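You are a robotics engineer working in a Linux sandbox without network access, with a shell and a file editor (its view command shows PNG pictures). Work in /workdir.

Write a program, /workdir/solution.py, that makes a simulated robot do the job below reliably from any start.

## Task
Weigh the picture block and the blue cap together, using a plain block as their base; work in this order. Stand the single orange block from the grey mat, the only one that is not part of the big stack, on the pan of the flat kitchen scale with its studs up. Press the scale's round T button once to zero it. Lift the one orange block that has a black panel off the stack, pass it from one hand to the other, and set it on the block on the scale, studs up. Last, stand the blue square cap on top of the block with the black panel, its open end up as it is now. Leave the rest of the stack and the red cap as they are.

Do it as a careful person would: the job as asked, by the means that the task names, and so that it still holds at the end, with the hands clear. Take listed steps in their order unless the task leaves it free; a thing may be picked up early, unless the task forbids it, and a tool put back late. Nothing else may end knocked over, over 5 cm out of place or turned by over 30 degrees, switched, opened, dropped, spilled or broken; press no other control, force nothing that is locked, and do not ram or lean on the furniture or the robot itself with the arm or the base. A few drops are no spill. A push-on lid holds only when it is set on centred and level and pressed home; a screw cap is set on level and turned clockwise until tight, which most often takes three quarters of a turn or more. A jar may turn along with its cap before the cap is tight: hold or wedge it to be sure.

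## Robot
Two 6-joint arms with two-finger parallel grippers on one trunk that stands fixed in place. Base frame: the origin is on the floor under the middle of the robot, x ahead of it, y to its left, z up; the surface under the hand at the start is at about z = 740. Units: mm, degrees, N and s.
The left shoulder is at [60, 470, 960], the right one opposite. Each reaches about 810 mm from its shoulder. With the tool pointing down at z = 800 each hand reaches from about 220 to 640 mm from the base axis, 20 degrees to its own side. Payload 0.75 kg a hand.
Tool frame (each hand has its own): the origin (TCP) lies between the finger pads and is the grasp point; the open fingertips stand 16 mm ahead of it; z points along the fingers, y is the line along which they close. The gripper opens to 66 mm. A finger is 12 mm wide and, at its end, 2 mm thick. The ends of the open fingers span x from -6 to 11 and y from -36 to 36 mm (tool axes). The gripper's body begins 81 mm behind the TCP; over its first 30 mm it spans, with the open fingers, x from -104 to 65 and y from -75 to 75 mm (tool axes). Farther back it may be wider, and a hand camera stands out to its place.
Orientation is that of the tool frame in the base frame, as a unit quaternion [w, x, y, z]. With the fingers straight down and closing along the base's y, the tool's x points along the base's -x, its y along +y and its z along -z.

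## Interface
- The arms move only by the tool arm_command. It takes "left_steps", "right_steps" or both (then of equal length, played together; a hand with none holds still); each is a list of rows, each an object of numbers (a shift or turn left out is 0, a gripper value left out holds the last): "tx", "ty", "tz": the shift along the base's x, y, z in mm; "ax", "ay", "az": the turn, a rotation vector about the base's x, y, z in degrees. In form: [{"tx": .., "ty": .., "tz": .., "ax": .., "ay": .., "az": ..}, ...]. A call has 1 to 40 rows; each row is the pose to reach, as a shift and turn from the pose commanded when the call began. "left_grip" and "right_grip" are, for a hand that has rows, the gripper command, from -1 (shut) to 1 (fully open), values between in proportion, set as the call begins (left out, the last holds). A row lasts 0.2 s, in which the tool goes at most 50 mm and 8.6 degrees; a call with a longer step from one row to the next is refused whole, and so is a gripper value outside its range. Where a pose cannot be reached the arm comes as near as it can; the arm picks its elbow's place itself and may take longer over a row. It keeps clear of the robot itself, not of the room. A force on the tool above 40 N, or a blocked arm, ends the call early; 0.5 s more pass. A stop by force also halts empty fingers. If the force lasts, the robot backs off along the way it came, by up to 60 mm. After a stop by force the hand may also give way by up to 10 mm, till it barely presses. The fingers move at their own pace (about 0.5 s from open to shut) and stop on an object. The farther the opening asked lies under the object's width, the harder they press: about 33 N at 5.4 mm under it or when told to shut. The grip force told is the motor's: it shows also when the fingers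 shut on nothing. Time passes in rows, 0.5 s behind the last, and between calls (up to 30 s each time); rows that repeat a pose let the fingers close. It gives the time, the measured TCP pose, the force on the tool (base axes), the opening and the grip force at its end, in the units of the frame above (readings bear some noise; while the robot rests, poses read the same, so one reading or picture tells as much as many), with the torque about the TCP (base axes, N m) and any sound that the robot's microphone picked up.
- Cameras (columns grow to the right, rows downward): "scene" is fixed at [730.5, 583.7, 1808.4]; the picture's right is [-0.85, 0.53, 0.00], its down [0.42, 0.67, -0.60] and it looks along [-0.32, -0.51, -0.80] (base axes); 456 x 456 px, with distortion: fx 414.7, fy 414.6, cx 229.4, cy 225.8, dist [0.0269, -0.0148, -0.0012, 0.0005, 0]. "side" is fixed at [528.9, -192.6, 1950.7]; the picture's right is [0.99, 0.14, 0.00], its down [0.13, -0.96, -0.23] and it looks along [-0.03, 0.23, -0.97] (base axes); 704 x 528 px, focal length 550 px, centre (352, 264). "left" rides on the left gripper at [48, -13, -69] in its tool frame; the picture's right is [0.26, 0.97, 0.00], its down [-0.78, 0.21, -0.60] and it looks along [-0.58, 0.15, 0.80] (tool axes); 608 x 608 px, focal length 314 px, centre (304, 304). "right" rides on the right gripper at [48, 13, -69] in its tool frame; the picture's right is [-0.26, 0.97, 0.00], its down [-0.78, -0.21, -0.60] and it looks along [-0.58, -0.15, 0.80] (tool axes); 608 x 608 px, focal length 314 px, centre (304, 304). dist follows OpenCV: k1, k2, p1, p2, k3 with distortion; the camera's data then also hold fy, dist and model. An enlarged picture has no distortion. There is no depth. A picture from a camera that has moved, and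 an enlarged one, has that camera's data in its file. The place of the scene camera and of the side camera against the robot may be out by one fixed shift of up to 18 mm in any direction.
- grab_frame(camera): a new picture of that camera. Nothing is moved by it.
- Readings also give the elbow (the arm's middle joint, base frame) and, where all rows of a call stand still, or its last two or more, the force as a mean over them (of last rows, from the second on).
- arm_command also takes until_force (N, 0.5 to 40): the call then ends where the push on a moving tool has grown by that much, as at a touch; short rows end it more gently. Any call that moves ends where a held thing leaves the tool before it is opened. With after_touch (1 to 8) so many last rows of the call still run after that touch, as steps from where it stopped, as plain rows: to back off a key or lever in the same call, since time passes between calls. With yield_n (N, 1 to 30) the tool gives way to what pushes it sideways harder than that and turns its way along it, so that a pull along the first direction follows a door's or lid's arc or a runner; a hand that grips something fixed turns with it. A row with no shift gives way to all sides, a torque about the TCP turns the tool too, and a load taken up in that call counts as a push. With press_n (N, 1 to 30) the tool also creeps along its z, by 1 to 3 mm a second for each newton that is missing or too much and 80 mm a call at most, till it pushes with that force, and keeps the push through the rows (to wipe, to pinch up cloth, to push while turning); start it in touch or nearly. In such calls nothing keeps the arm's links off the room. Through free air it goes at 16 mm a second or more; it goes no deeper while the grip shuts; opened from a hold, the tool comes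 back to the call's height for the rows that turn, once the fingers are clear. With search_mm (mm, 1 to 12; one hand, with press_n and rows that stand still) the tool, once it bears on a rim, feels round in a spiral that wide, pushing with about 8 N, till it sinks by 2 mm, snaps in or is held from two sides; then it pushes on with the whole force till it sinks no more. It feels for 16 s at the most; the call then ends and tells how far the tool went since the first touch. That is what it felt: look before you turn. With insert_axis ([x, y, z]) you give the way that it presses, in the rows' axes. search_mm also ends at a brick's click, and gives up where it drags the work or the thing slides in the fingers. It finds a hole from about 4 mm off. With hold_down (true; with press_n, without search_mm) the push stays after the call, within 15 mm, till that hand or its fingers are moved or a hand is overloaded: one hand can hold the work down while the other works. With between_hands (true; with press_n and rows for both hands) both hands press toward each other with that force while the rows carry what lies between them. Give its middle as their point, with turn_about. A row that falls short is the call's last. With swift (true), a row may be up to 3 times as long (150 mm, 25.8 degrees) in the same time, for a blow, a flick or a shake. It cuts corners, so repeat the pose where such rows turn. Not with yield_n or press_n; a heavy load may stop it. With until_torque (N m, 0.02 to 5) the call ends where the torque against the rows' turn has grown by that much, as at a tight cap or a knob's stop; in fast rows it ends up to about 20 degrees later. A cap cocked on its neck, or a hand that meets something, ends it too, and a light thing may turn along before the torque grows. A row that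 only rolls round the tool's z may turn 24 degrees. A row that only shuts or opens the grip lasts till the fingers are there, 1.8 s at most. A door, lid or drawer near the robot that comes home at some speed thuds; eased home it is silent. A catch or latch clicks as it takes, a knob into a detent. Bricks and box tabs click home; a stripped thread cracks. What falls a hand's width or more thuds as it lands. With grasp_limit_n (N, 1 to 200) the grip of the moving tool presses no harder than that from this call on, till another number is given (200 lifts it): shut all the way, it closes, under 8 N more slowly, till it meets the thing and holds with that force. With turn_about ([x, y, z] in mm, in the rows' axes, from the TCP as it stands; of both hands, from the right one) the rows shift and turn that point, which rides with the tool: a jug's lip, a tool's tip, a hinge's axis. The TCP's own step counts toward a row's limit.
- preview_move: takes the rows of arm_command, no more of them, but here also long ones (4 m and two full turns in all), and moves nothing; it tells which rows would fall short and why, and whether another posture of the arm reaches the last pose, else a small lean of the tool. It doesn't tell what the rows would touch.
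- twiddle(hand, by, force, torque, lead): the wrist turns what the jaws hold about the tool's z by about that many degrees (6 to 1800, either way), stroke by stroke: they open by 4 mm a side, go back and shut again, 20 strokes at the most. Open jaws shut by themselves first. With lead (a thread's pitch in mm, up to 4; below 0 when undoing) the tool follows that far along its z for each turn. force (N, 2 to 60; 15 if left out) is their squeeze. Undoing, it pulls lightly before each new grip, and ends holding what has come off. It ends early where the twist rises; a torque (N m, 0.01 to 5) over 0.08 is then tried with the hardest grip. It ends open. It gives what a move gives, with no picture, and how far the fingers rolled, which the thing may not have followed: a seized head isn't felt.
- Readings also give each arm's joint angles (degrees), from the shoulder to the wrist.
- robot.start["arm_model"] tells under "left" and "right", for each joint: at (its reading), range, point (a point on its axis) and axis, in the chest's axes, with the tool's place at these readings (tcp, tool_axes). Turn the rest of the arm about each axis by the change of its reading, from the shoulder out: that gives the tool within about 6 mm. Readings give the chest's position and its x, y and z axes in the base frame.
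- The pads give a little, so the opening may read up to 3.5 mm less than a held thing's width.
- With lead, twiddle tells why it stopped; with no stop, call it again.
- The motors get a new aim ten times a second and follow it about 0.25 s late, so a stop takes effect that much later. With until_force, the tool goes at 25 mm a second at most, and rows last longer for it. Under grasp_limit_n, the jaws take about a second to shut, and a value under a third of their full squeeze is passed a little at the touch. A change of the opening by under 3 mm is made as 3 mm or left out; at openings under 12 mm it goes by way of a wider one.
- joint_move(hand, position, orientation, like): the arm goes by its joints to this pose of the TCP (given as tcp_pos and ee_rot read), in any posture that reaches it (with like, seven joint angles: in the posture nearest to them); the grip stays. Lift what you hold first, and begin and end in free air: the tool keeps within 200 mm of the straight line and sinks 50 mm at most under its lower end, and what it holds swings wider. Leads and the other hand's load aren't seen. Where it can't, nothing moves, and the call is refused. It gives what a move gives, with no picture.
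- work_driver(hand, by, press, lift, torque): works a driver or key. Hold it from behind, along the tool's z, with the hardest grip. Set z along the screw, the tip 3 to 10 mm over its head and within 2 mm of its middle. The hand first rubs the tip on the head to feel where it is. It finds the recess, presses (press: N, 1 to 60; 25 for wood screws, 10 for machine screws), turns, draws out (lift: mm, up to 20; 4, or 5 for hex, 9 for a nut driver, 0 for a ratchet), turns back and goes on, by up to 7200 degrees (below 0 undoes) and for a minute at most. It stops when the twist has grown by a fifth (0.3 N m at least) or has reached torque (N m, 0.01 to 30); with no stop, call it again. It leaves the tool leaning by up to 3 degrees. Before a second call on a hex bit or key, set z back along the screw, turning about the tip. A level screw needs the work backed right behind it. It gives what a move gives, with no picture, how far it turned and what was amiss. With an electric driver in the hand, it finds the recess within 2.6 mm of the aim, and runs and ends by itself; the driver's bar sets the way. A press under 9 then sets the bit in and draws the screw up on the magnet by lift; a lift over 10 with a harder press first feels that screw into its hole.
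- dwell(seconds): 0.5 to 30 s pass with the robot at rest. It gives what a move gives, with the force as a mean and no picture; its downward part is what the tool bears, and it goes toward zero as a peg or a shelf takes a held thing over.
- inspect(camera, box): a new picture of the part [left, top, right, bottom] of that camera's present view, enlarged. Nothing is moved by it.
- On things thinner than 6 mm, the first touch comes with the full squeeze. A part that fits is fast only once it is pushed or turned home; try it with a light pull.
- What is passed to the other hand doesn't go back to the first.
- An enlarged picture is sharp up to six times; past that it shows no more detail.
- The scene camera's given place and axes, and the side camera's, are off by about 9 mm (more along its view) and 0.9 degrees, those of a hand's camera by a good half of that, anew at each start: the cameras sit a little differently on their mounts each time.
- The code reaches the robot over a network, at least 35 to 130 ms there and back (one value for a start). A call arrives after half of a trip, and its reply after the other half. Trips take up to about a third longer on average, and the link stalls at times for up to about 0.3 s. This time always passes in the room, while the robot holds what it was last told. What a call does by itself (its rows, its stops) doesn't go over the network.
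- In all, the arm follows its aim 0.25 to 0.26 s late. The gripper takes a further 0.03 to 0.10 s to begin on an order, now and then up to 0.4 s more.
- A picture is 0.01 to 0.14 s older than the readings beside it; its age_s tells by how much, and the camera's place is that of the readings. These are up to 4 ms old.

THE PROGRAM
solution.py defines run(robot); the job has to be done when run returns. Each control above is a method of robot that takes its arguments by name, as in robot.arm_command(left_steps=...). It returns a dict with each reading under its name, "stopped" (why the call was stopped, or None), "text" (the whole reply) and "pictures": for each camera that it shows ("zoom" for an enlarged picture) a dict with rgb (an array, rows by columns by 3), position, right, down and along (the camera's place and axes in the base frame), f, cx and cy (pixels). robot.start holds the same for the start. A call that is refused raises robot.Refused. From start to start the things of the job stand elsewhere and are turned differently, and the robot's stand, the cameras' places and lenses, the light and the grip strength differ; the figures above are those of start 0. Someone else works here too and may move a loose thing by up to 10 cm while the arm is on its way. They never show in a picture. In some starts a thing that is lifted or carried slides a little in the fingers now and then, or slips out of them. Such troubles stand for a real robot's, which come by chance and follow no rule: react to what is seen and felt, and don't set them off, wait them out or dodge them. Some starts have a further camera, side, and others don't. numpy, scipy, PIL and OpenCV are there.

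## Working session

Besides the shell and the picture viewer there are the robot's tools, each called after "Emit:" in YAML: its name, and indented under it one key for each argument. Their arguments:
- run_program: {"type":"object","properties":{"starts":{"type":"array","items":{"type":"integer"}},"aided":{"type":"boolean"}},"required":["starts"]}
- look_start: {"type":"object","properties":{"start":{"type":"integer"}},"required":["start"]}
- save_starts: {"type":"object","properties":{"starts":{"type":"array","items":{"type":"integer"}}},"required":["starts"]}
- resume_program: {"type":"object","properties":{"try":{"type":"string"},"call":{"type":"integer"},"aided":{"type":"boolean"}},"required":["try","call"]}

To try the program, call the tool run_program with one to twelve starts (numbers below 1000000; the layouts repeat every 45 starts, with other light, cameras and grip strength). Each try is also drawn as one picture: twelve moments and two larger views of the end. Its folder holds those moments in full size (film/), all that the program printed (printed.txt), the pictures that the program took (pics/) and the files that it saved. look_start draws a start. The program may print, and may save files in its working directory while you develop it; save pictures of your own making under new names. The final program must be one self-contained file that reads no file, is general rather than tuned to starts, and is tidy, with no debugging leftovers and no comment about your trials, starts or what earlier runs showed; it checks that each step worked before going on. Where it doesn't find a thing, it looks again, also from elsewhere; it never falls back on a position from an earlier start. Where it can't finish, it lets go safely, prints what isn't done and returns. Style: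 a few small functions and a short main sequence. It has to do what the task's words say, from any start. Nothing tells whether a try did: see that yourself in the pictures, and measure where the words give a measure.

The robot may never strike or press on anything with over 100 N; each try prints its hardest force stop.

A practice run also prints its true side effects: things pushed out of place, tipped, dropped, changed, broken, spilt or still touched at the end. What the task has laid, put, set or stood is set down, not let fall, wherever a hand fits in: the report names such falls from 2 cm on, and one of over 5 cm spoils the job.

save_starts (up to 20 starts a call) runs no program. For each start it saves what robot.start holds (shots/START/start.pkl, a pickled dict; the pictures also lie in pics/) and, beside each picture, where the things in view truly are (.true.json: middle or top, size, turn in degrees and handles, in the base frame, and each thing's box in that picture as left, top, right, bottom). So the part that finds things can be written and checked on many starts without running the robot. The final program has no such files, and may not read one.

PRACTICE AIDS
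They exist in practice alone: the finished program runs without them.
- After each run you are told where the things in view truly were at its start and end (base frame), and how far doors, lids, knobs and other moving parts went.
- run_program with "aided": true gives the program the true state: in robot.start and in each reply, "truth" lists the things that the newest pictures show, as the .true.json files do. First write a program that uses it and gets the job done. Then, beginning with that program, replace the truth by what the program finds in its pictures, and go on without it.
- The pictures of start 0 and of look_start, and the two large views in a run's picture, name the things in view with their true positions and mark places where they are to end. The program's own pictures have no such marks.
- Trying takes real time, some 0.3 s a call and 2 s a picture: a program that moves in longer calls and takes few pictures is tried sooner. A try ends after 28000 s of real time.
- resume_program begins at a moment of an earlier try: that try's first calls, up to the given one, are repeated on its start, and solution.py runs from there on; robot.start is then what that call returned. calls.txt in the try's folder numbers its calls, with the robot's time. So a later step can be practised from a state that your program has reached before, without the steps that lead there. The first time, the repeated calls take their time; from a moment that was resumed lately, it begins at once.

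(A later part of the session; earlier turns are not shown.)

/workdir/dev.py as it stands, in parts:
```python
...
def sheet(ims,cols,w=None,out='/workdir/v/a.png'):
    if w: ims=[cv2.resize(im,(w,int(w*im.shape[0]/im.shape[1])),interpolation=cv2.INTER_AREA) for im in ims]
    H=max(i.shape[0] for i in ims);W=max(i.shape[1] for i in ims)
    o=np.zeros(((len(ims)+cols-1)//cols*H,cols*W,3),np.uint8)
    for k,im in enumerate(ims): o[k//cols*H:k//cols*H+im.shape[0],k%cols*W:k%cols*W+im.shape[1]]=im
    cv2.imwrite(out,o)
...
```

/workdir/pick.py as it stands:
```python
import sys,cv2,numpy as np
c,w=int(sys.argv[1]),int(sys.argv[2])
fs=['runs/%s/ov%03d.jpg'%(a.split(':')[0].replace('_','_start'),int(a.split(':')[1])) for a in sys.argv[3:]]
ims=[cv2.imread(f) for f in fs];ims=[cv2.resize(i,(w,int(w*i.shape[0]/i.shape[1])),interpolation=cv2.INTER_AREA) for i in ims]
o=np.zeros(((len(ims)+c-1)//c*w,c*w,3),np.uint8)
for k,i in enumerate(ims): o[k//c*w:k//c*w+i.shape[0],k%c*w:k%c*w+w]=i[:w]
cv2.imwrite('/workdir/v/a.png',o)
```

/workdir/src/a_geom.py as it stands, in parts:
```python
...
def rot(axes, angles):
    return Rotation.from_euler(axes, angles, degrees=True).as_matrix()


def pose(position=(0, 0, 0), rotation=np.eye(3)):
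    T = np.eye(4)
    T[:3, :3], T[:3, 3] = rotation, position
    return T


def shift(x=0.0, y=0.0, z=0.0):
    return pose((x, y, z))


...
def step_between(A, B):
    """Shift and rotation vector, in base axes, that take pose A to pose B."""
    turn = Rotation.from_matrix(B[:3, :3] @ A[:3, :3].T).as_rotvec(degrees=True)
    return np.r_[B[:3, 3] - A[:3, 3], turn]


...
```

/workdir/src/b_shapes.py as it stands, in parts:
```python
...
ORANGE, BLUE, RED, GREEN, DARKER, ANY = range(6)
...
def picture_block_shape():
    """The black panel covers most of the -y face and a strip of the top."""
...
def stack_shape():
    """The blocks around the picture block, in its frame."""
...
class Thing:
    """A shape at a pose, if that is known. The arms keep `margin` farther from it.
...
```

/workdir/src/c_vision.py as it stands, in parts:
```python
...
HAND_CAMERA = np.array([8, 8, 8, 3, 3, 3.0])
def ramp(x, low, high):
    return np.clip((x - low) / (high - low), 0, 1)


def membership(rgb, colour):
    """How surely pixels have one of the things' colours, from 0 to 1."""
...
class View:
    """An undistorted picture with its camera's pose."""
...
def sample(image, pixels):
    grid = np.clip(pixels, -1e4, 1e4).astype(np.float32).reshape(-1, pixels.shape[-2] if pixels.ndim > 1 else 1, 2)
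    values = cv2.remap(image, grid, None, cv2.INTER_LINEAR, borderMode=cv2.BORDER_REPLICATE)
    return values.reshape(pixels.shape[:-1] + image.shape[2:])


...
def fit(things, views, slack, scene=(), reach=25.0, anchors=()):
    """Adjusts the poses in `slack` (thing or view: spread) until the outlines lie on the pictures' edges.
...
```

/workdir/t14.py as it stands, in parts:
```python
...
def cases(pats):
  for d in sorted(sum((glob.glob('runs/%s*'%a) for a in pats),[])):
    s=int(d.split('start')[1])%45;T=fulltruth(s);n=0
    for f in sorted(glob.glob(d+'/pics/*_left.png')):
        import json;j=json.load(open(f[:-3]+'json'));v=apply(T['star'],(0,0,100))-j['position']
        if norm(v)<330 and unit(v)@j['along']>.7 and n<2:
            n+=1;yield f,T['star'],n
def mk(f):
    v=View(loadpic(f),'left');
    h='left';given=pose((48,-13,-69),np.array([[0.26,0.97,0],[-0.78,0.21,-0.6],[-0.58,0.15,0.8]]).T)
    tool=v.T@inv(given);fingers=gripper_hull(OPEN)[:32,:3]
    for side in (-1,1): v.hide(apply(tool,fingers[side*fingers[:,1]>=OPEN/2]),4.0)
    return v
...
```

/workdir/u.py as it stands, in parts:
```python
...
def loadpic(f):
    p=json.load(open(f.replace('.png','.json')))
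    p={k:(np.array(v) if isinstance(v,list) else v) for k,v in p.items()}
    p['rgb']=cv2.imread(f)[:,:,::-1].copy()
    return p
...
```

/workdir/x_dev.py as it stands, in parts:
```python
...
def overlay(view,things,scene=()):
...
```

Emit:
run_program:
  starts: [13,70,25,58,115,4,0,12]
  aided: true

```text
start 13: the program ran to its end; ended at 211 s after 157 calls; force stops 0; side effects: none; picture: runs/044_start13/film.png
truly, at the start (base frame, mm): block middle [624.0, -221.0, 803.0], turned 109.0 degrees; scale pan top [398.0, 178.0, 758.0], turned -90.0 degrees; scale tare button middle [294.0, 123.0, 759.0], slid to -0.0 (shut 0.0, open 2.0); star block middle [744.0, 233.0, 962.0], turned -93.0 degrees; cap marker middle [388.0, -22.0, 787.0], turned -20.0 degrees
truly, at the end (base frame, mm): block middle [409.0, 178.0, 821.0], turned -180.0 degrees; scale tare button middle [294.0, 123.0, 759.0], slid to -0.0 (shut 0.0, open 2.0); star block middle [630.0, -90.0, 803.0], turned -170.0 degrees; cap marker middle [388.0, -22.0, 787.0], turned -20.0 degrees
truly, parts that move: scale tare button slides from 0 (shut) to 2 (open) mm: -0 at the start, -0 to 2 on the way, -0 at the end
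Setback: the picture block slipped out of the left hand
Setback: no hand can get at the picture block
Setback: no hand can get at the picture block
CRASH ck, true_brief(cell.robot))
    ~~~~^^^^^^^^^^^^^^^^^^^^^^^^^^^^^^^^^^^^^^^^^^^^
  File "solution.py", line 1612, in note
    if 'slipped' not in _seen[-1] and _seen.count(_seen[-1])>=3: raise Enough()
                                                                 ^^^^^^^^^^^^^^
<run_path>.Enough

start 70: the program ran to its end; ended at 367 s after 371 calls; force stops 0; side effects: none; picture: runs/044_start70/film.png
truly, at the start (base frame, mm): block middle [619.0, -177.0, 803.0], turned -137.0 degrees; scale pan top [398.0, 267.0, 758.0], turned -90.0 degrees; scale tare button middle [294.0, 212.0, 759.0], slid to -0.0 (shut 0.0, open 2.0); star block middle [744.0, 383.0, 962.0], turned -93.0 degrees; cap marker middle [257.0, 87.0, 787.0], turned -178.0 degrees
truly, at the end (base frame, mm): block middle [415.0, 244.0, 821.0], turned 170.0 degrees; scale tare button middle [294.0, 212.0, 759.0], slid to -0.0 (shut 0.0, open 2.0); star block middle [412.0, 244.0, 923.0], turned 170.0 degrees; cap marker middle [409.0, 247.0, 1034.0], turned -175.0 degrees
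truly, parts that move: scale tare button slides from 0 (shut) to 2 (open) mm: -0 at the start, -0 to 2 on the way, -0 at the end
Setback: the plain block slipped out of the left hand

start 25: the program ran to its end; ended at 408 s after 389 calls; force stops 0; side effects: none; picture: runs/044_start25/film.png
truly, at the start (base frame, mm): block middle [619.0, -177.0, 803.0], turned -137.0 degrees; scale pan top [398.0, 267.0, 758.0], turned -90.0 degrees; scale tare button middle [294.0, 212.0, 759.0], slid to -0.0 (shut 0.0, open 2.0); star block middle [744.0, 383.0, 962.0], turned -93.0 degrees; cap marker middle [257.0, 87.0, 787.0], turned -178.0 degrees
truly, at the end (base frame, mm): block middle [409.0, 241.0, 821.0], turned 171.0 degrees; scale tare button middle [294.0, 212.0, 759.0], slid to -0.0 (shut 0.0, open 2.0); star block middle [409.0, 244.0, 923.0], turned 170.0 degrees; cap marker middle [408.0, 247.0, 1034.0], turned -176.0 degrees
truly, parts that move: scale tare button slides from 0 (shut) to 2 (open) mm: -0 at the start, -0 to 2 on the way, -0 at the end
Setback: the picture block slipped out of the left hand

start 58: the program ran to its end; ended at 320 s after 295 calls; force stops 0; side effects: none; picture: runs/044_start58/film.png
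truly, at the start (base frame, mm): block middle [624.0, -221.0, 803.0], turned 109.0 degrees; scale pan top [398.0, 178.0, 758.0], turned -90.0 degrees; scale tare button middle [294.0, 123.0, 759.0], slid to -0.0 (shut 0.0, open 2.0); star block middle [744.0, 233.0, 962.0], turned -93.0 degrees; cap marker middle [388.0, -22.0, 787.0], turned -20.0 degrees
truly, at the end (base frame, mm): block middle [408.0, 177.0, 821.0], turned 179.0 degrees; scale tare button middle [294.0, 123.0, 759.0], slid to -0.0 (shut 0.0, open 2.0); star block middle [408.0, 177.0, 923.0], turned 180.0 degrees; cap marker middle [407.0, 178.0, 1034.0], turned -76.0 degrees
truly, parts that move: scale tare button slides from 0 (shut) to 2 (open) mm: -0 at the start, -0 to 2 on the way, -0 at the end

start 115: the program ran to its end; ended at 251 s after 221 calls; force stops 0; side effects: star blockf2 is still touched; star blockf2 does not stay where it was left; picture: runs/044_start115/film.png
truly, at the start (base frame, mm): block middle [619.0, -177.0, 803.0], turned -137.0 degrees; scale pan top [398.0, 267.0, 758.0], turned -90.0 degrees; scale tare button middle [294.0, 212.0, 759.0], slid to -0.0 (shut 0.0, open 2.0); star block middle [744.0, 383.0, 962.0], turned -93.0 degrees; cap marker middle [257.0, 87.0, 787.0], turned -178.0 degrees
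truly, at the end (base frame, mm): block middle [416.0, 241.0, 821.0], turned 170.0 degrees; scale tare button middle [294.0, 212.0, 759.0], slid to -0.0 (shut 0.0, open 2.0); star block middle [691.0, 140.0, 1039.0], turned -118.0 degrees; cap marker middle [257.0, 87.0, 787.0], turned -178.0 degrees; block middle [740.0, 383.0, 860.0], turned -93.0 degrees; block middle [747.0, 486.0, 962.0], turned -93.0 degrees; block middle [748.0, 485.0, 860.0], turned -93.0 degrees; scale middle [380.0, 267.0, 749.0], turned -90.0 degrees; block middle [948.0, 373.0, 860.0], turned -93.0 degrees
truly, parts that move: scale tare button slides from 0 (shut) to 2 (open) mm: -0 at the start, -0 to 2 on the way, -0 at the end
Setback: the left arm fell short by 42 mm and 5 degrees
Setback: there is no room for the picture block
Setback: it found no way there; nothing moved
Setback: it found no way there; nothing moved
CRASH ck, true_brief(cell.robot))
    ~~~~^^^^^^^^^^^^^^^^^^^^^^^^^^^^^^^^^^^^^^^^^^^^
  File "solution.py", line 1612, in note
    if 'slipped' not in _seen[-1] and _seen.count(_seen[-1])>=3: raise Enough()
                                                                 ^^^^^^^^^^^^^^
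<run_path>.Enough

start 4: the program ran to its end; ended at 317 s after 275 calls; force stops 0; side effects: none; picture: runs/044_start4/film.png
truly, at the start (base frame, mm): block middle [561.0, -322.0, 803.0], turned -10.0 degrees; scale pan top [348.0, -105.0, 758.0], turned -90.0 degrees; scale tare button middle [244.0, -160.0, 759.0], slid to -0.0 (shut 0.0, open 2.0); star block middle [694.0, 183.0, 962.0], turned -93.0 degrees; cap marker middle [382.0, -435.0, 787.0], turned 63.0 degrees
truly, at the end (base frame, mm): block middle [357.0, -104.0, 821.0], turned 10.0 degrees; scale tare button middle [244.0, -160.0, 759.0], slid to -0.0 (shut 0.0, open 2.0); star block middle [357.0, -103.0, 923.0], turned -170.0 degrees; cap marker middle [355.0, -106.0, 1034.0], turned 86.0 degrees
truly, parts that move: scale tare button slides from 0 (shut) to 2 (open) mm: -0 at the start, -0 to 2 on the way, -0 at the end

start 0: the program ran to its end; ended at 296 s after 289 calls; force stops 0; side effects: none; picture: runs/044_start0/film.png
truly, at the start (base frame, mm): block middle [675.0, -210.0, 803.0], turned 135.0 degrees; scale pan top [398.0, -30.0, 758.0], turned -90.0 degrees; scale tare button middle [294.0, -85.0, 759.0], slid to -0.0 (shut 0.0, open 2.0); star block middle [744.0, 233.0, 962.0], turned -93.0 degrees; cap marker middle [350.0, -236.0, 787.0], turned 116.0 degrees
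truly, at the end (base frame, mm): block middle [410.0, -29.0, 821.0], turned -170.0 degrees; scale tare button middle [294.0, -85.0, 759.0], slid to -0.0 (shut 0.0, open 2.0); star block middle [412.0, -30.0, 923.0], turned -171.0 degrees; cap marker middle [412.0, -29.0, 1034.0], turned 85.0 degrees
truly, parts that move: scale tare button slides from 0 (shut) to 2 (open) mm: -0 at the start, -0 to 2 on the way, -0 at the end

start 12: the program ran to its end; ended at 640 s after 201 calls; force stops 0; side effects: star blockf2 tipped; star blockf2 was dropped, not set down; star block was let fall 23 cm into its place; picture: runs/044_start12/film.png
truly, at the start (base frame, mm): block middle [666.0, -207.0, 803.0], turned 88.0 degrees; scale pan top [316.0, 50.0, 758.0], turned -90.0 degrees; star block middle [744.0, 283.0, 962.0], turned -93.0 degrees; cap marker middle [306.0, -272.0, 787.0], turned 85.0 degrees; cap marker middle [308.0, 270.0, 787.0], turned -90.0 degrees
truly, at the end (base frame, mm): block middle [329.0, 64.0, 821.0], turned 40.0 degrees; scale tare button middle [212.0, -5.0, 759.0], slid to -0.0 (shut 0.0, open 2.0); star block middle [707.0, -136.0, 790.0], turned 71.0 degrees; cap marker middle [306.0, -272.0, 787.0], turned 85.0 degrees
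truly, parts that move: scale tare button slides from 0 (shut) to 2 (open) mm: -0 at the start, -0 to 2 on the way, -0 at the end
Setback: the picture block slipped out of the left hand
Setback: not found standing: picture block
Setback: not found standing: picture block
CRASH ck, true_brief(cell.robot))
    ~~~~^^^^^^^^^^^^^^^^^^^^^^^^^^^^^^^^^^^^^^^^^^^^
  File "solution.py", line 1612, in note
    if 'slipped' not in _seen[-1] and _seen.count(_seen[-1])>=3: raise Enough()
                                                                 ^^^^^^^^^^^^^^
<run_path>.Enough
```

```bash
cd /workdir && for s in 13 25 12 115; do echo == $s; grep -vE "locate|recheck|travel" runs/044_start$s/log.txt | sed -n '/STEP passing/,$p' | cut -c1-250 | head -16; done; echo == 70;  grep -vE "locate|recheck|travel" runs/044_start70/log.txt | grep -B6 -A1 " lost " | cut -c1-250
```

```text
== 13
157.0 STEP passing the picture block on to the plain block
157.0 plan picture block 9.84 left [-33.7  14.1  93.4  80.1  29.1  89.9] [ 470. -190.  805.] False
165.3 sight #29 picture block 0.99 99 [  3.2 -24.    2.3   1.9  -2.   -2.5]
169.5 sight #30 picture block 0.93 99 [-3.5 -2.7 -2.3  0.4 -0.3 -0.1]
176.1 gripped 52.40 26.10 [ 0.8  0.3 -1.2 -0.1  0.2  0.3] [ 1.1  0.8 -1.2 -0.   0.5  0.4]
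180.5 carry 4.70 [-30.7  33.1  60.2  54.5  33.9 116.1] [-48.8  52.1  58.5  99.  -22.7  87.3] 1.14 z [238 235 219 187 140  81]
183.4 watch #32 picture block (0.81) [-3.7  3.1 -4.1  1.7  3.7  0.1] 3.70
183.4 truth picture block (729.00 83.00 1026.00) -107.00 tilt 3 | est [ 735.7   70.7 1028.2] -18.03 3.70
183.4 carry 18.08 [-34.9  37.8  59.7  66.4  19.9 107.6] [-48.4  51.9  62.   81.8 -23.8 103.9] 0.50 z [224 216 188 157 123  88  65]
187.6 lost picture block [ 583.6 -133.   849.4] 0.00 52.40 stopped (left hand): the held thing left the tool; the commanded pose is now the measured one
187.6 SETBACK the picture block slipped out of the left hand ((block (409.00 178.00 821.00) -180.00 0) (star block (630.00 -90.00 803.00) -170.00 0) (cap marker (388.00 -22.00 787.00) -20.00 0) (scale (380.00 178.00 749.00) -90.00 0) (block (743.00 2
197.7 map #34 plain block ((0.98 301) (0.96 356) (0.93 201) (0.99 181) (0.93 291)) ([417.7 169.1 757.6] [ 634.8 -101.7  740.3] [394.  -30.1 739.7] [399.9 389.5 740.1] [388.2 169.5 740.4])
197.7 STEP passing the picture block on to the plain block
197.7 plan picture block inf None None None False
197.7 SETBACK no hand can get at the picture block ((block (409.00 178.00 821.00) -180.00 0) (star block (630.00 -90.00 803.00) -170.00 0) (cap marker (388.00 -22.00 787.00) -20.00 0))
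197.7 STEP passing the picture block on to the plain block
== 25
174.7 STEP passing the picture block on to the plain block
174.7 plan picture block 13.24 left [-10.3   5.9  90.1  13.4  29.9 163.7] [ 470. -110.  805.] False
181.8 sight #44 picture block 0.99 99 [ 2.2 13.3 -0.4 -2.9 -1.3  2. ]
186.9 sight #45 picture block 0.76 99 [ 2.9  1.7  1.8  0.6  0.4 -0.2]
195.2 gripped 52.20 28.90 [-0.3  0.2 -1.   0.1  0.2  0. ] [ 0.1  0.2 -0.7  0.   0.2 -0.1]
199.4 carry 2.94 [-15.7  24.1  67.1  18.2  36.5 160.1] [-47.1  36.7  78.6 121.  -26.   76.4] 0.21 z [233 208  90 122 128 103  65]
205.8 watch #47 picture block (0.97) [-14.4   2.  -10.2   2.1   7.1  -0.8] 1.91
205.8 truth picture block (728.00 197.00 895.00) -99.00 tilt 2 | est [734.5 202.  897. ] -9.62 1.91
205.8 carry 1.77 [-28.9  36.5  75.9  61.8  19.8 112. ] [-46.4  36.5  83.3  94.7 -24.6 101.2] 0.93 z [93 95 99 97 89 76 65]
209.0 lost picture block [716.5 125.7 840.5] 0.00 52.20 stopped in row 8 (left hand): the held thing left the tool; the commanded pose is now the measured one
209.0 SETBACK the picture block slipped out of the left hand ((block (409.00 242.00 821.00) 171.00 0) (star block (711.00 152.00 803.00) -107.00 0) (cap marker (257.00 87.00 787.00) -178.00 0) (block (743.00 383.00 860.00) -93.00 0) (block (747.00 48
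214.0 map #49 plain block ((1.00 308) (0.90 382) (0.87 216) (0.80 145) (0.97 322)) ([414.2 247.3 759.2] [716.2 156.7 739.9] [260.9  92.3 739.9] [394.9 493.1 739.5] [384.4 272.4 741.6])
214.0 STEP passing the picture block on to the plain block
214.0 plan picture block 12.33 left [-33.1  24.8 110.  -33.6 -28.2  24.8] [470. -30. 805.] False
229.6 sight #50 picture block 0.97 99 [ 7.4 16.   2.5 -1.4 -0.3  2.7]
234.0 sight #51 picture block 0.94 99 [-1.7  1.5  0.6 -0.2  0.5  0. ]
== 12
118.3 STEP passing the picture block on to the plain block
118.3 plan picture block 6.90 left [-28.1   7.8 102.3  85.8  23.5  85.6] [ 540. -110.  805.] False
132.7 sight #26 picture block 0.99 99 [-0.9 -1.4 -3.2 -2.3  0.2  0.5]
137.2 sight #27 picture block 0.94 99 [-2.9 -0.5 -0.6 -0.1 -0.6  0. ]
143.0 gripped 51.20 33.60 [-1.1  0.7 -0.   0.2  0.1 -0. ] [ 0.3  0.5  0.5 -0.2 -0.1  0. ]
147.0 carry 2.52 [-27.6  27.6  70.1  60.9  26.9 115.7] [-39.3  49.7  63.4  92.5 -32.9 103.7] 0.30 z [235 210  83  70  63  62]
148.1 lost picture block [740.3 225.1 979. ] 0.00 51.20 stopped in row 1 (left hand): the held thing left the tool; the commanded pose is now the measured one
148.1 SETBACK the picture block slipped out of the left hand ((block (329.00 64.00 821.00) 40.00 0) (star block (707.00 -136.00 790.00) 71.00 90) (cap marker (306.00 -272.00 787.00) 85.00 0) (block (747.00 387.00 962.00) -93.00 0) (block (742.00 285.
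319.5 SETBACK not found standing: picture block ((block (329.00 64.00 821.00) 40.00 0) (star block (707.00 -136.00 790.00) 71.00 90) (cap marker (306.00 -272.00 787.00) 85.00 0))
481.8 SETBACK not found standing: picture block ((block (329.00 64.00 821.00) 40.00 0) (star block (707.00 -136.00 790.00) 71.00 90) (cap marker (306.00 -272.00 787.00) 85.00 0))
640.4 SETBACK not found standing: picture block ((block (329.00 64.00 821.00) 40.00 0) (star block (707.00 -136.00 790.00) 71.00 90) (cap marker (306.00 -272.00 787.00) 85.00 0))
640.4 CRASH Traceback (most recent call last):
  File "solution.py", line 1552, in run
    survey(cell)
    ~~~~~~^^^^^^
  File "solution.py", line 947, in survey
== 115
171.6 STEP passing the picture block on to the plain block
171.6 plan picture block 11.09 left [-12.1   6.   89.9  15.7  30.4 160.9] [ 470. -110.  805.] False
177.5 sight #44 picture block 0.78 99 [-11.3   8.4  15.6  -4.3  -2.1   1.4]
181.8 sight #45 picture block 0.81 99 [10.7  1.3 -1.6  0.4  1.  -0.1]
190.7 gripped 53.20 32.70 [ 1.1 -0.4  8.1 -0.4 -1.1 -0. ] [ 1.6  2.   8.2 -0.2 -1.2  0.4]
192.6 SETBACK the left arm fell short by 42 mm and 5 degrees ((block (416.00 241.00 821.00) 170.00 0) (star block (736.00 379.00 971.00) -93.00 2) (cap marker (257.00 87.00 787.00) -178.00 0) (block (747.00 486.00 962.00) -93.00 0) (block (740.00 383
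194.1 STEP passing the picture block on to the plain block
194.1 SETBACK there is no room for the picture block ((block (416.00 241.00 821.00) 170.00 0) (star block (736.00 377.00 1003.00) -93.00 4) (cap marker (257.00 87.00 787.00) -178.00 0) (block (747.00 486.00 962.00) -93.00 0) (block (740.00 383.00 860
223.6 STEP passing the picture block on to the plain block
223.6 carry 7.29 [-11.7  25.3  64.3  13.1  41.7 169.3] [-46.4  21.5 107.3  88.8 -22.1 112.2] 0.01 z [225 219 210 191 154 101]
237.1 watch #47 picture block (0.79) [-0.3 -2.7 -0.7  1.1  0.2  0.1] 10.89
237.1 truth picture block (726.00 260.00 1003.00) -104.00 tilt 10 | est [ 729.4  252.8 1005.1] -15.12 10.89
237.1 carry 3.67 [-22.8  24.4  78.6  38.1  20.6 150.6] [-45.4  21.8 107.1  88.6 -23.6 112.1] 0.19 z [202 196 176 144 100  65]
239.8 SETBACK it found no way there; nothing moved ((block (416.00 241.00 821.00) 170.00 0) (star block (697.00 192.00 989.00) -113.00 11) (cap marker (257.00 87.00 787.00) -178.00 0) (block (740.00 383.00 860.00) -93.00 0) (block (747.00 486.00 962.
241.3 STEP passing the picture block on to the plain block
241.3 carry 3.87 [-27.4  22.4  81.3  33.6  15.1 157.8] [-46.1  39.   76.2 117.8 -26.2  79.7] 0.57 z [216 220 219 205 175 131  76]
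== 70
 91.8 watch #22 plain block (0.97) [ 0.  -0.1  0.1 -0.  -0.   0. ] 0.05
 91.8 truth plain block (404.00 -3.00 803.00) -179.00 tilt 0 | est [400.5  -0.1 804.2] 91.01 0.05
 91.8 plan plain block 1.47 left [-58.2  28.3  62.3  13.   81.7 -60.2] [411.3 244.1 758.4] False
 95.8 sight #23 plain block 0.98 99 [-8.5 -2.2  4.7 -2.1  1.1  1.7]
100.7 sight #24 plain block 0.77 99 [ 5.1  3.8  1.4 -0.7  1.1  0. ]
106.5 gripped 51.50 31.40 [-0.5 -1.  -0.2 -0.2  0.2  0.2] [ 0.6 -2.4 -0.1 -0.5 -0.1 -0.3]
108.8 lost plain block [401.2   1.3 777.3] 0.00 51.50 stopped in row 6 (left hand): the held thing left the tool; the commanded pose is now the measured one
108.8 SETBACK the plain block slipped out of the left hand ((block (403.00 -2.00 803.00) 180.00 0) (star block (744.00 383.00 962.00) -93.00 0) (cap marker (257.00 87.00 787.00) -178.00 0) (scale (380.00 267.00 749.00) -90.00 0))
```

```bash
cd /workdir && grep -E "locate picture" runs/044_start115/log.txt | sed -n 1,12p | cut -c1-200; grep " map " runs/044_start115/log.txt | cut -c1-400; python3 pick.py 2 700 044_115:44 044_115:45 044_25:44 044_25:45
```

```text
143.5 locate picture block (0.88)
171.6 locate picture block (0.88)
177.5 locate picture block (0.72 0.77 0.75 0.74 0.72 0.78 0.67)
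181.8 locate picture block (0.81 0.81 0.47 0.47 0.82 0.80 0.83)
237.1 locate picture block (0.79)
241.3 locate picture block (0.87)
247.0 locate picture block (0.88)
 29.0 map #4 plain block ((0.93 444) (0.87 496) (0.95 309) (0.95 354) (0.91 508)) ([ 622.2 -187.4  740.4] [747.2 374.9 899. ] [259.4  78.3 739.8] [394.2 479.6 739.2] [383.6 258.5 741. ])
```

View /workdir/v/a.png

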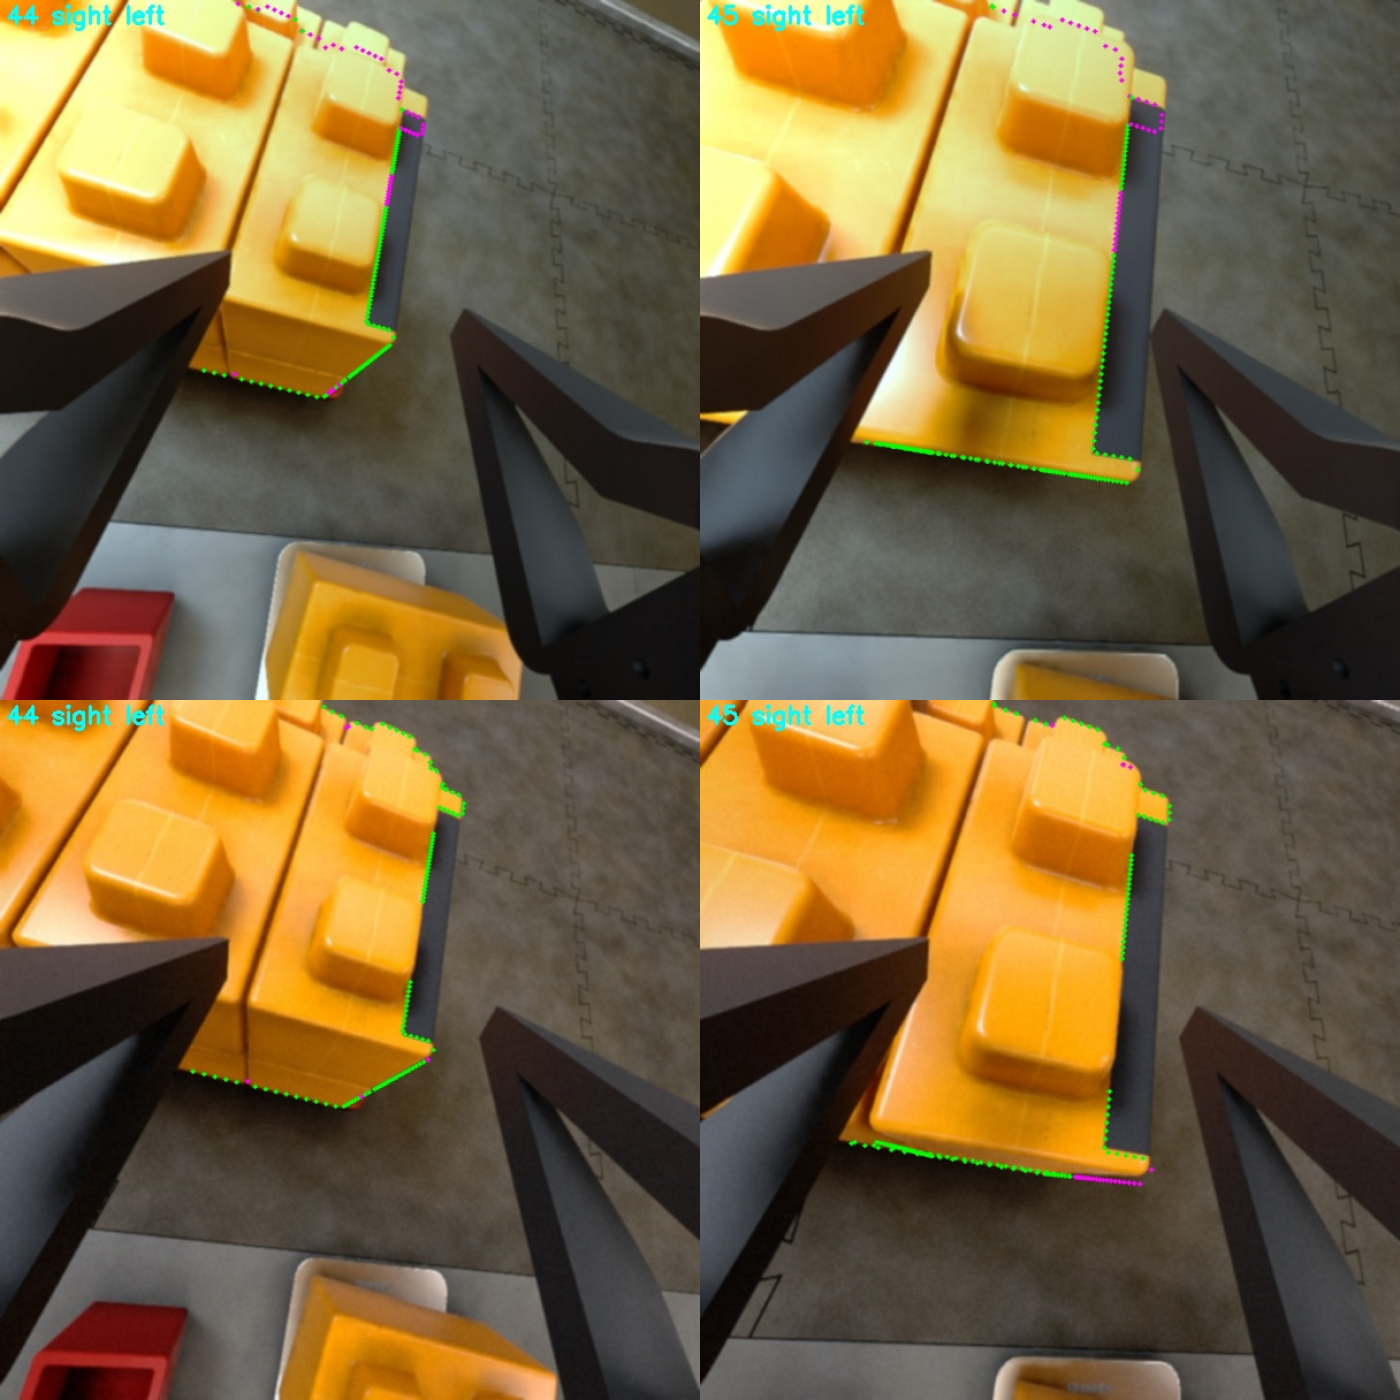

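```bash
cd /workdir && cat > t18.py <<'E'
from t14 import *
ims=[]
for pat,mp in (('044_start115',[747.2,374.9,899.]),('042_start28',[745.7,372.5,898.5])):
  for f,T,n in cases([pat]):
    T=T.copy();T[:3,3]=mp
    v=mk(f);P=Thing('p',picture_block_shape(),T);S=Thing('s',stack_shape(),T);T0=v.T;print(f)
    ims.append(overlay(v,[P,S]))
    gs=[T0@pose(rotation=rot('xy',t)) for t in ((0,0),(4,0),(-4,0),(0,4),(0,-4))]+[T0@shift(z=z) for z in (-15,15)]+[shift(z=z)@T0 for z in (-15,15)]
    best=(0,0)
    for g in gs:
        v.T=g;r=fit([P,S],[v],{v:HAND_CAMERA},[P,S],30);print('  %.2f %.2f'%(r[0][0],r[1][0]),step_between(T0,v.T))
        if r[0][0]>best[0]: best=(r[0][0],v.T)
    v.T=best[1];ims.append(overlay(v,[P,S]))
sheet(ims,4,450)
E
python3 t18.py
```

```text
runs/044_start115/pics/197_left.png
  0.71 0.41 [-4.1  1.5 -3.5 -3.8 -1.2  0.6]
  0.70 0.38 [-5.9  1.2 -1.2 -3.5 -1.4  0.7]
  0.72 0.41 [-3.2  1.5 -4.1 -3.8 -1.   0.6]
  0.72 0.38 [-4.   2.4 -2.8 -4.  -1.1  0.6]
  0.69 0.41 [-4.1  0.6 -4.  -3.5 -1.2  0.6]
  0.77 0.37 [-11.8   9.7  17.9  -4.5  -1.7   0.8]
  0.61 0.52 [  0.8  -3.5 -16.1  -3.3  -0.8   0.5]
  0.61 0.52 [ -0.1  -2.8 -14.9  -3.3  -0.9   0.5]
  0.77 0.40 [-12.    9.   18.8  -4.3  -1.7   0.9]
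runs/044_start115/pics/202_left.png
  0.74 0.82 [-4.2 -2.8  0.6 -1.  -1.1  0.6]
  0.74 0.82 [-4.3 -3.4  0.7 -0.7 -1.1  0.6]
  0.70 0.00 [ 2.4 -2.9  0.6 -1.1  2.   0. ]
  0.74 0.89 [-4.   1.9 -0.7 -3.3 -1.   0.7]
  0.74 0.79 [-4.3 -7.4  1.6  1.3 -1.1  0.6]
  0.82 0.67 [-3.7  1.3 18.5 -0.8 -1.   0.6]
  0.74 1.00 [ -4.4  -5.6 -13.2  -1.4  -1.1   0.7]
  0.73 1.00 [ -4.5  -5.2 -13.7  -1.7  -1.1   0.7]
  0.83 0.67 [-3.9 -0.4 23.5  0.4 -1.1  0.6]
runs/042_start28/pics/115_left.png
  0.98 0.97 [ 2.7 -9.6  3.   3.4  1.7 -2.6]
  0.89 0.88 [-2.9 -9.1  8.   3.7  1.  -2.4]
  0.98 0.97 [ 3.1 -9.7  3.2  3.5  1.8 -2.6]
  0.98 0.81 [ 3.2 -7.7  2.6  2.8  1.8 -2.6]
  1.00 0.97 [  2.5 -10.4   3.4   3.7   1.7  -2.6]
  0.88 0.74 [-9.8 -5.4 20.5  3.5  0.3 -2.4]
  0.98 0.97 [ 2.8 -9.5  2.6  3.4  1.7 -2.5]
  0.94 0.90 [  0.2 -10.1   1.8   3.6   1.3  -2.4]
  0.88 0.74 [-9.8 -5.5 20.6  3.5  0.4 -2.4]
runs/042_start28/pics/121_left.png
  0.96 0.94 [ 3.4 -0.8 -1.5 -1.1  1.8 -2.6]
  0.95 0.94 [ 3.2 -1.2 -1.4 -0.9  1.8 -2.6]
  0.94 0.94 [ 3.5 -0.4 -1.6 -1.3  1.9 -2.7]
  0.94 0.94 [ 3.5  1.  -2.2 -2.   1.8 -2.6]
  0.98 0.94 [ 3.4 -6.8  1.8  1.9  1.8 -2.6]
  0.96 0.94 [ 3.4 -1.1 -1.2 -0.9  1.8 -2.7]
  0.95 0.94 [ 3.3 -0.5 -1.7 -1.3  1.8 -2.6]
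  0.96 0.94 [ 3.2 -0.2 -2.  -1.5  1.8 -2.6]
  0.95 0.91 [ 3.6 -3.6  0.5  0.3  1.9 -2.7]
```

View /workdir/v/a.png

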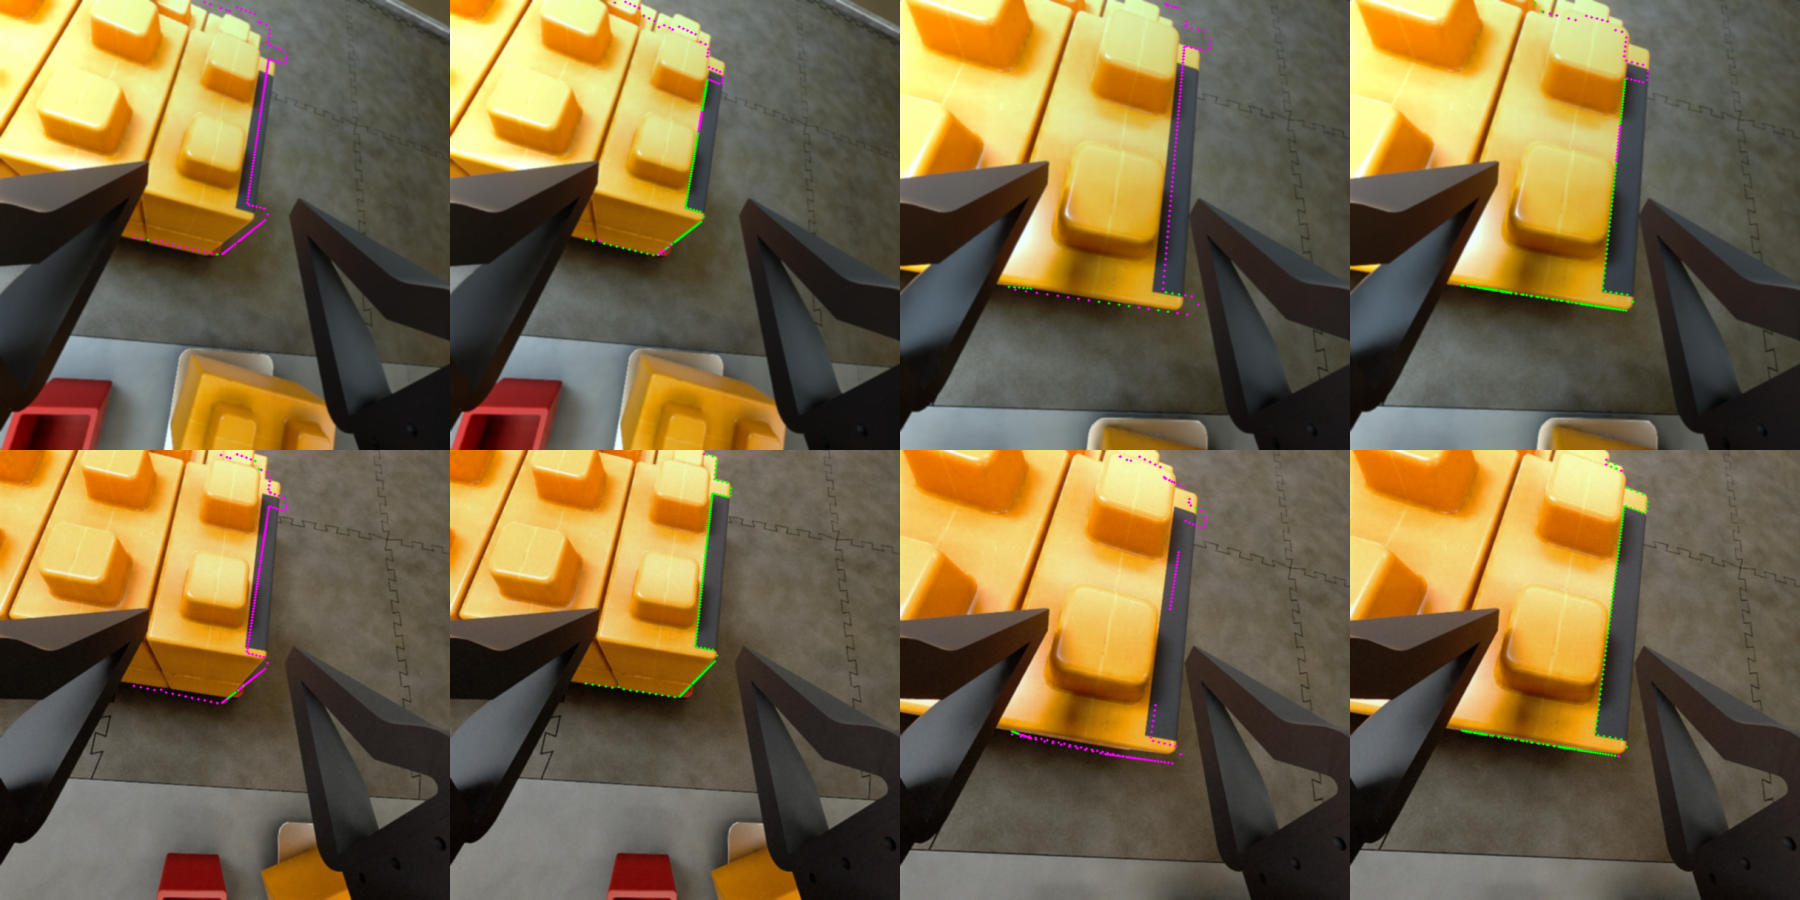

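```bash
cd /workdir && cat > t19.py <<'E'
from t14 import *
v=mk('runs/044_start115/pics/197_left.png')
for p in ((362,88),(330,55),(315,30),(335,170),(420,100),(358,140)): print(p,v.rgb[p[1],p[0]],membership(v.rgb[p[1],p[0]],ORANGE))
v=mk('runs/044_start115/pics/202_left.png')
for p in ((390,75),(340,40),(350,200),(420,100)): print(p,v.rgb[p[1],p[0]],membership(v.rgb[p[1],p[0]],ORANGE))
def m2(rgb):
    r,g,b=np.moveaxis(rgb,-1,0)
    hue, saturation = (g - b) / np.maximum(r - b, 1), (r - b) / (r + 20)
    glare=np.maximum(ramp(r,225,250),ramp(g,170,215)*ramp(hue,.6,.8))
    return ramp(saturation + 0.33 * glare, 0.5, 0.66) * ramp(hue, 0.15, 0.27) * ramp(r, 45, 75)
import random;random.seed(int(sys.argv[1]))
fs=['runs/044_start115/pics/197_left.png']+random.sample(glob.glob('runs/04[0234]*/pics/*_left.png')+glob.glob('runs/04[0234]*/pics/*_right.png'),400)
res=[]
for f in fs:
    v=View(loadpic(f),'left');a,b=membership(v.rgb,ORANGE),m2(v.rgb);res.append(((b-a).mean(),f,v.rgb,a,b))
res=res[:1]+sorted(res[1:],key=lambda r:-r[0])[:22:2];ims=[]
for _,f,rgb,a,b in res:
    ims+= [rgb[:,:,::-1].astype(np.uint8),(np.dstack([a,a,b])*255).astype(np.uint8)]
sheet(ims,6,300)
E
python3 t19.py 1
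```

```text
(362, 88) [217.6 210.2 121.5] 0.0
(330, 55) [217.5 208.2 122.8] 0.0
(315, 30) [222.5 251.9 177.3] 0.0
(335, 170) [213.5 207.2 131.9] 0.0
(420, 100) [94.2 97.5 88.2] 0.0
(358, 140) [68.5 74.8 80.6] 0.0
(390, 75) [213.4 204.9 116.9] 0.0
(340, 40) [218.4 229.1 150.7] 0.0
(350, 200) [217.1 203.2 117.3] 0.0
(420, 100) [102.  106.2  99. ] 0.0
```

View /workdir/v/a.png

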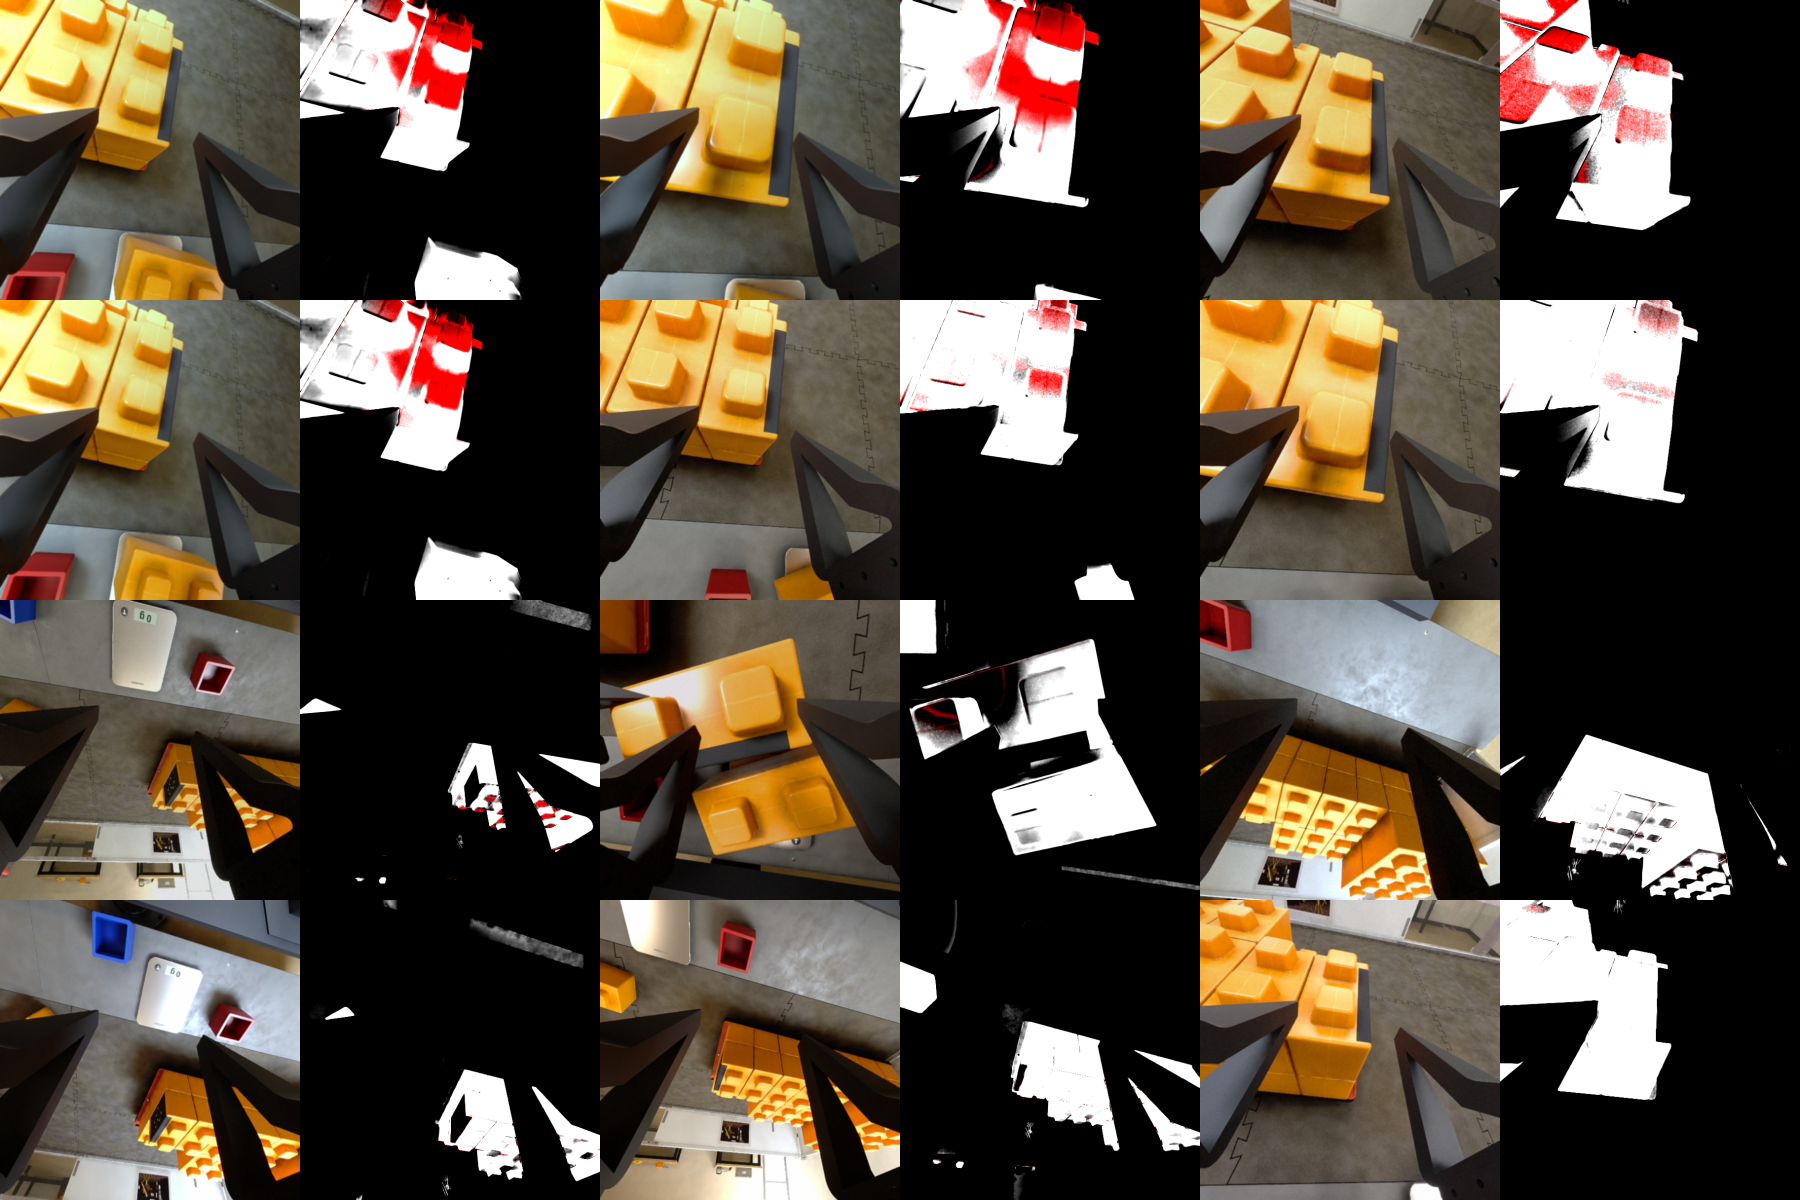

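```bash
cd /workdir && cat > t20.py <<'E'
from t14 import *
def m2(rgb):
    r,g,b=np.moveaxis(rgb,-1,0)
    hue, saturation = (g - b) / np.maximum(r - b, 1), (r - b) / (r + 20)
    glare=0.33*ramp(r,225,250)
    glare=np.maximum(glare,0.25*ramp(r,180,210))
    return ramp(saturation + glare, 0.5, 0.66) * ramp(hue, 0.15, 0.27) * ramp(r, 45, 75)
import random;random.seed(int(sys.argv[1]))
fs=['runs/044_start115/pics/197_left.png']+random.sample(glob.glob('runs/04[0234]*/pics/*_left.png')+glob.glob('runs/04[0234]*/pics/*_right.png'),400)+random.sample(glob.glob('runs/04[0234]*/pics/*_zoom.png'),300)+glob.glob('shots/*/pics/*_scene.png')+glob.glob('shots/*/pics/*_side.png')
res=[]
for f in fs:
    rgb=cv2.GaussianBlur(cv2.imread(f)[:,:,::-1].astype(np.float32),(0,0),.8);a,b=membership(rgb,ORANGE),m2(rgb);res.append(((b-a).mean(),f))
res=res[:1]+sorted(res[1:],key=lambda r:-r[0])[:51:3];ims=[]
for _,f in res:
    rgb=cv2.GaussianBlur(cv2.imread(f)[:,:,::-1].astype(np.float32),(0,0),.8);a,b=membership(rgb,ORANGE),m2(rgb)
    ims+= [cv2.resize(x,(300,300)) for x in (rgb[:,:,::-1].astype(np.uint8),(np.dstack([a,a,b])*255).astype(np.uint8))]
sheet(ims,6,280)
E
python3 t20.py 1
```

```text
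(no output)
```

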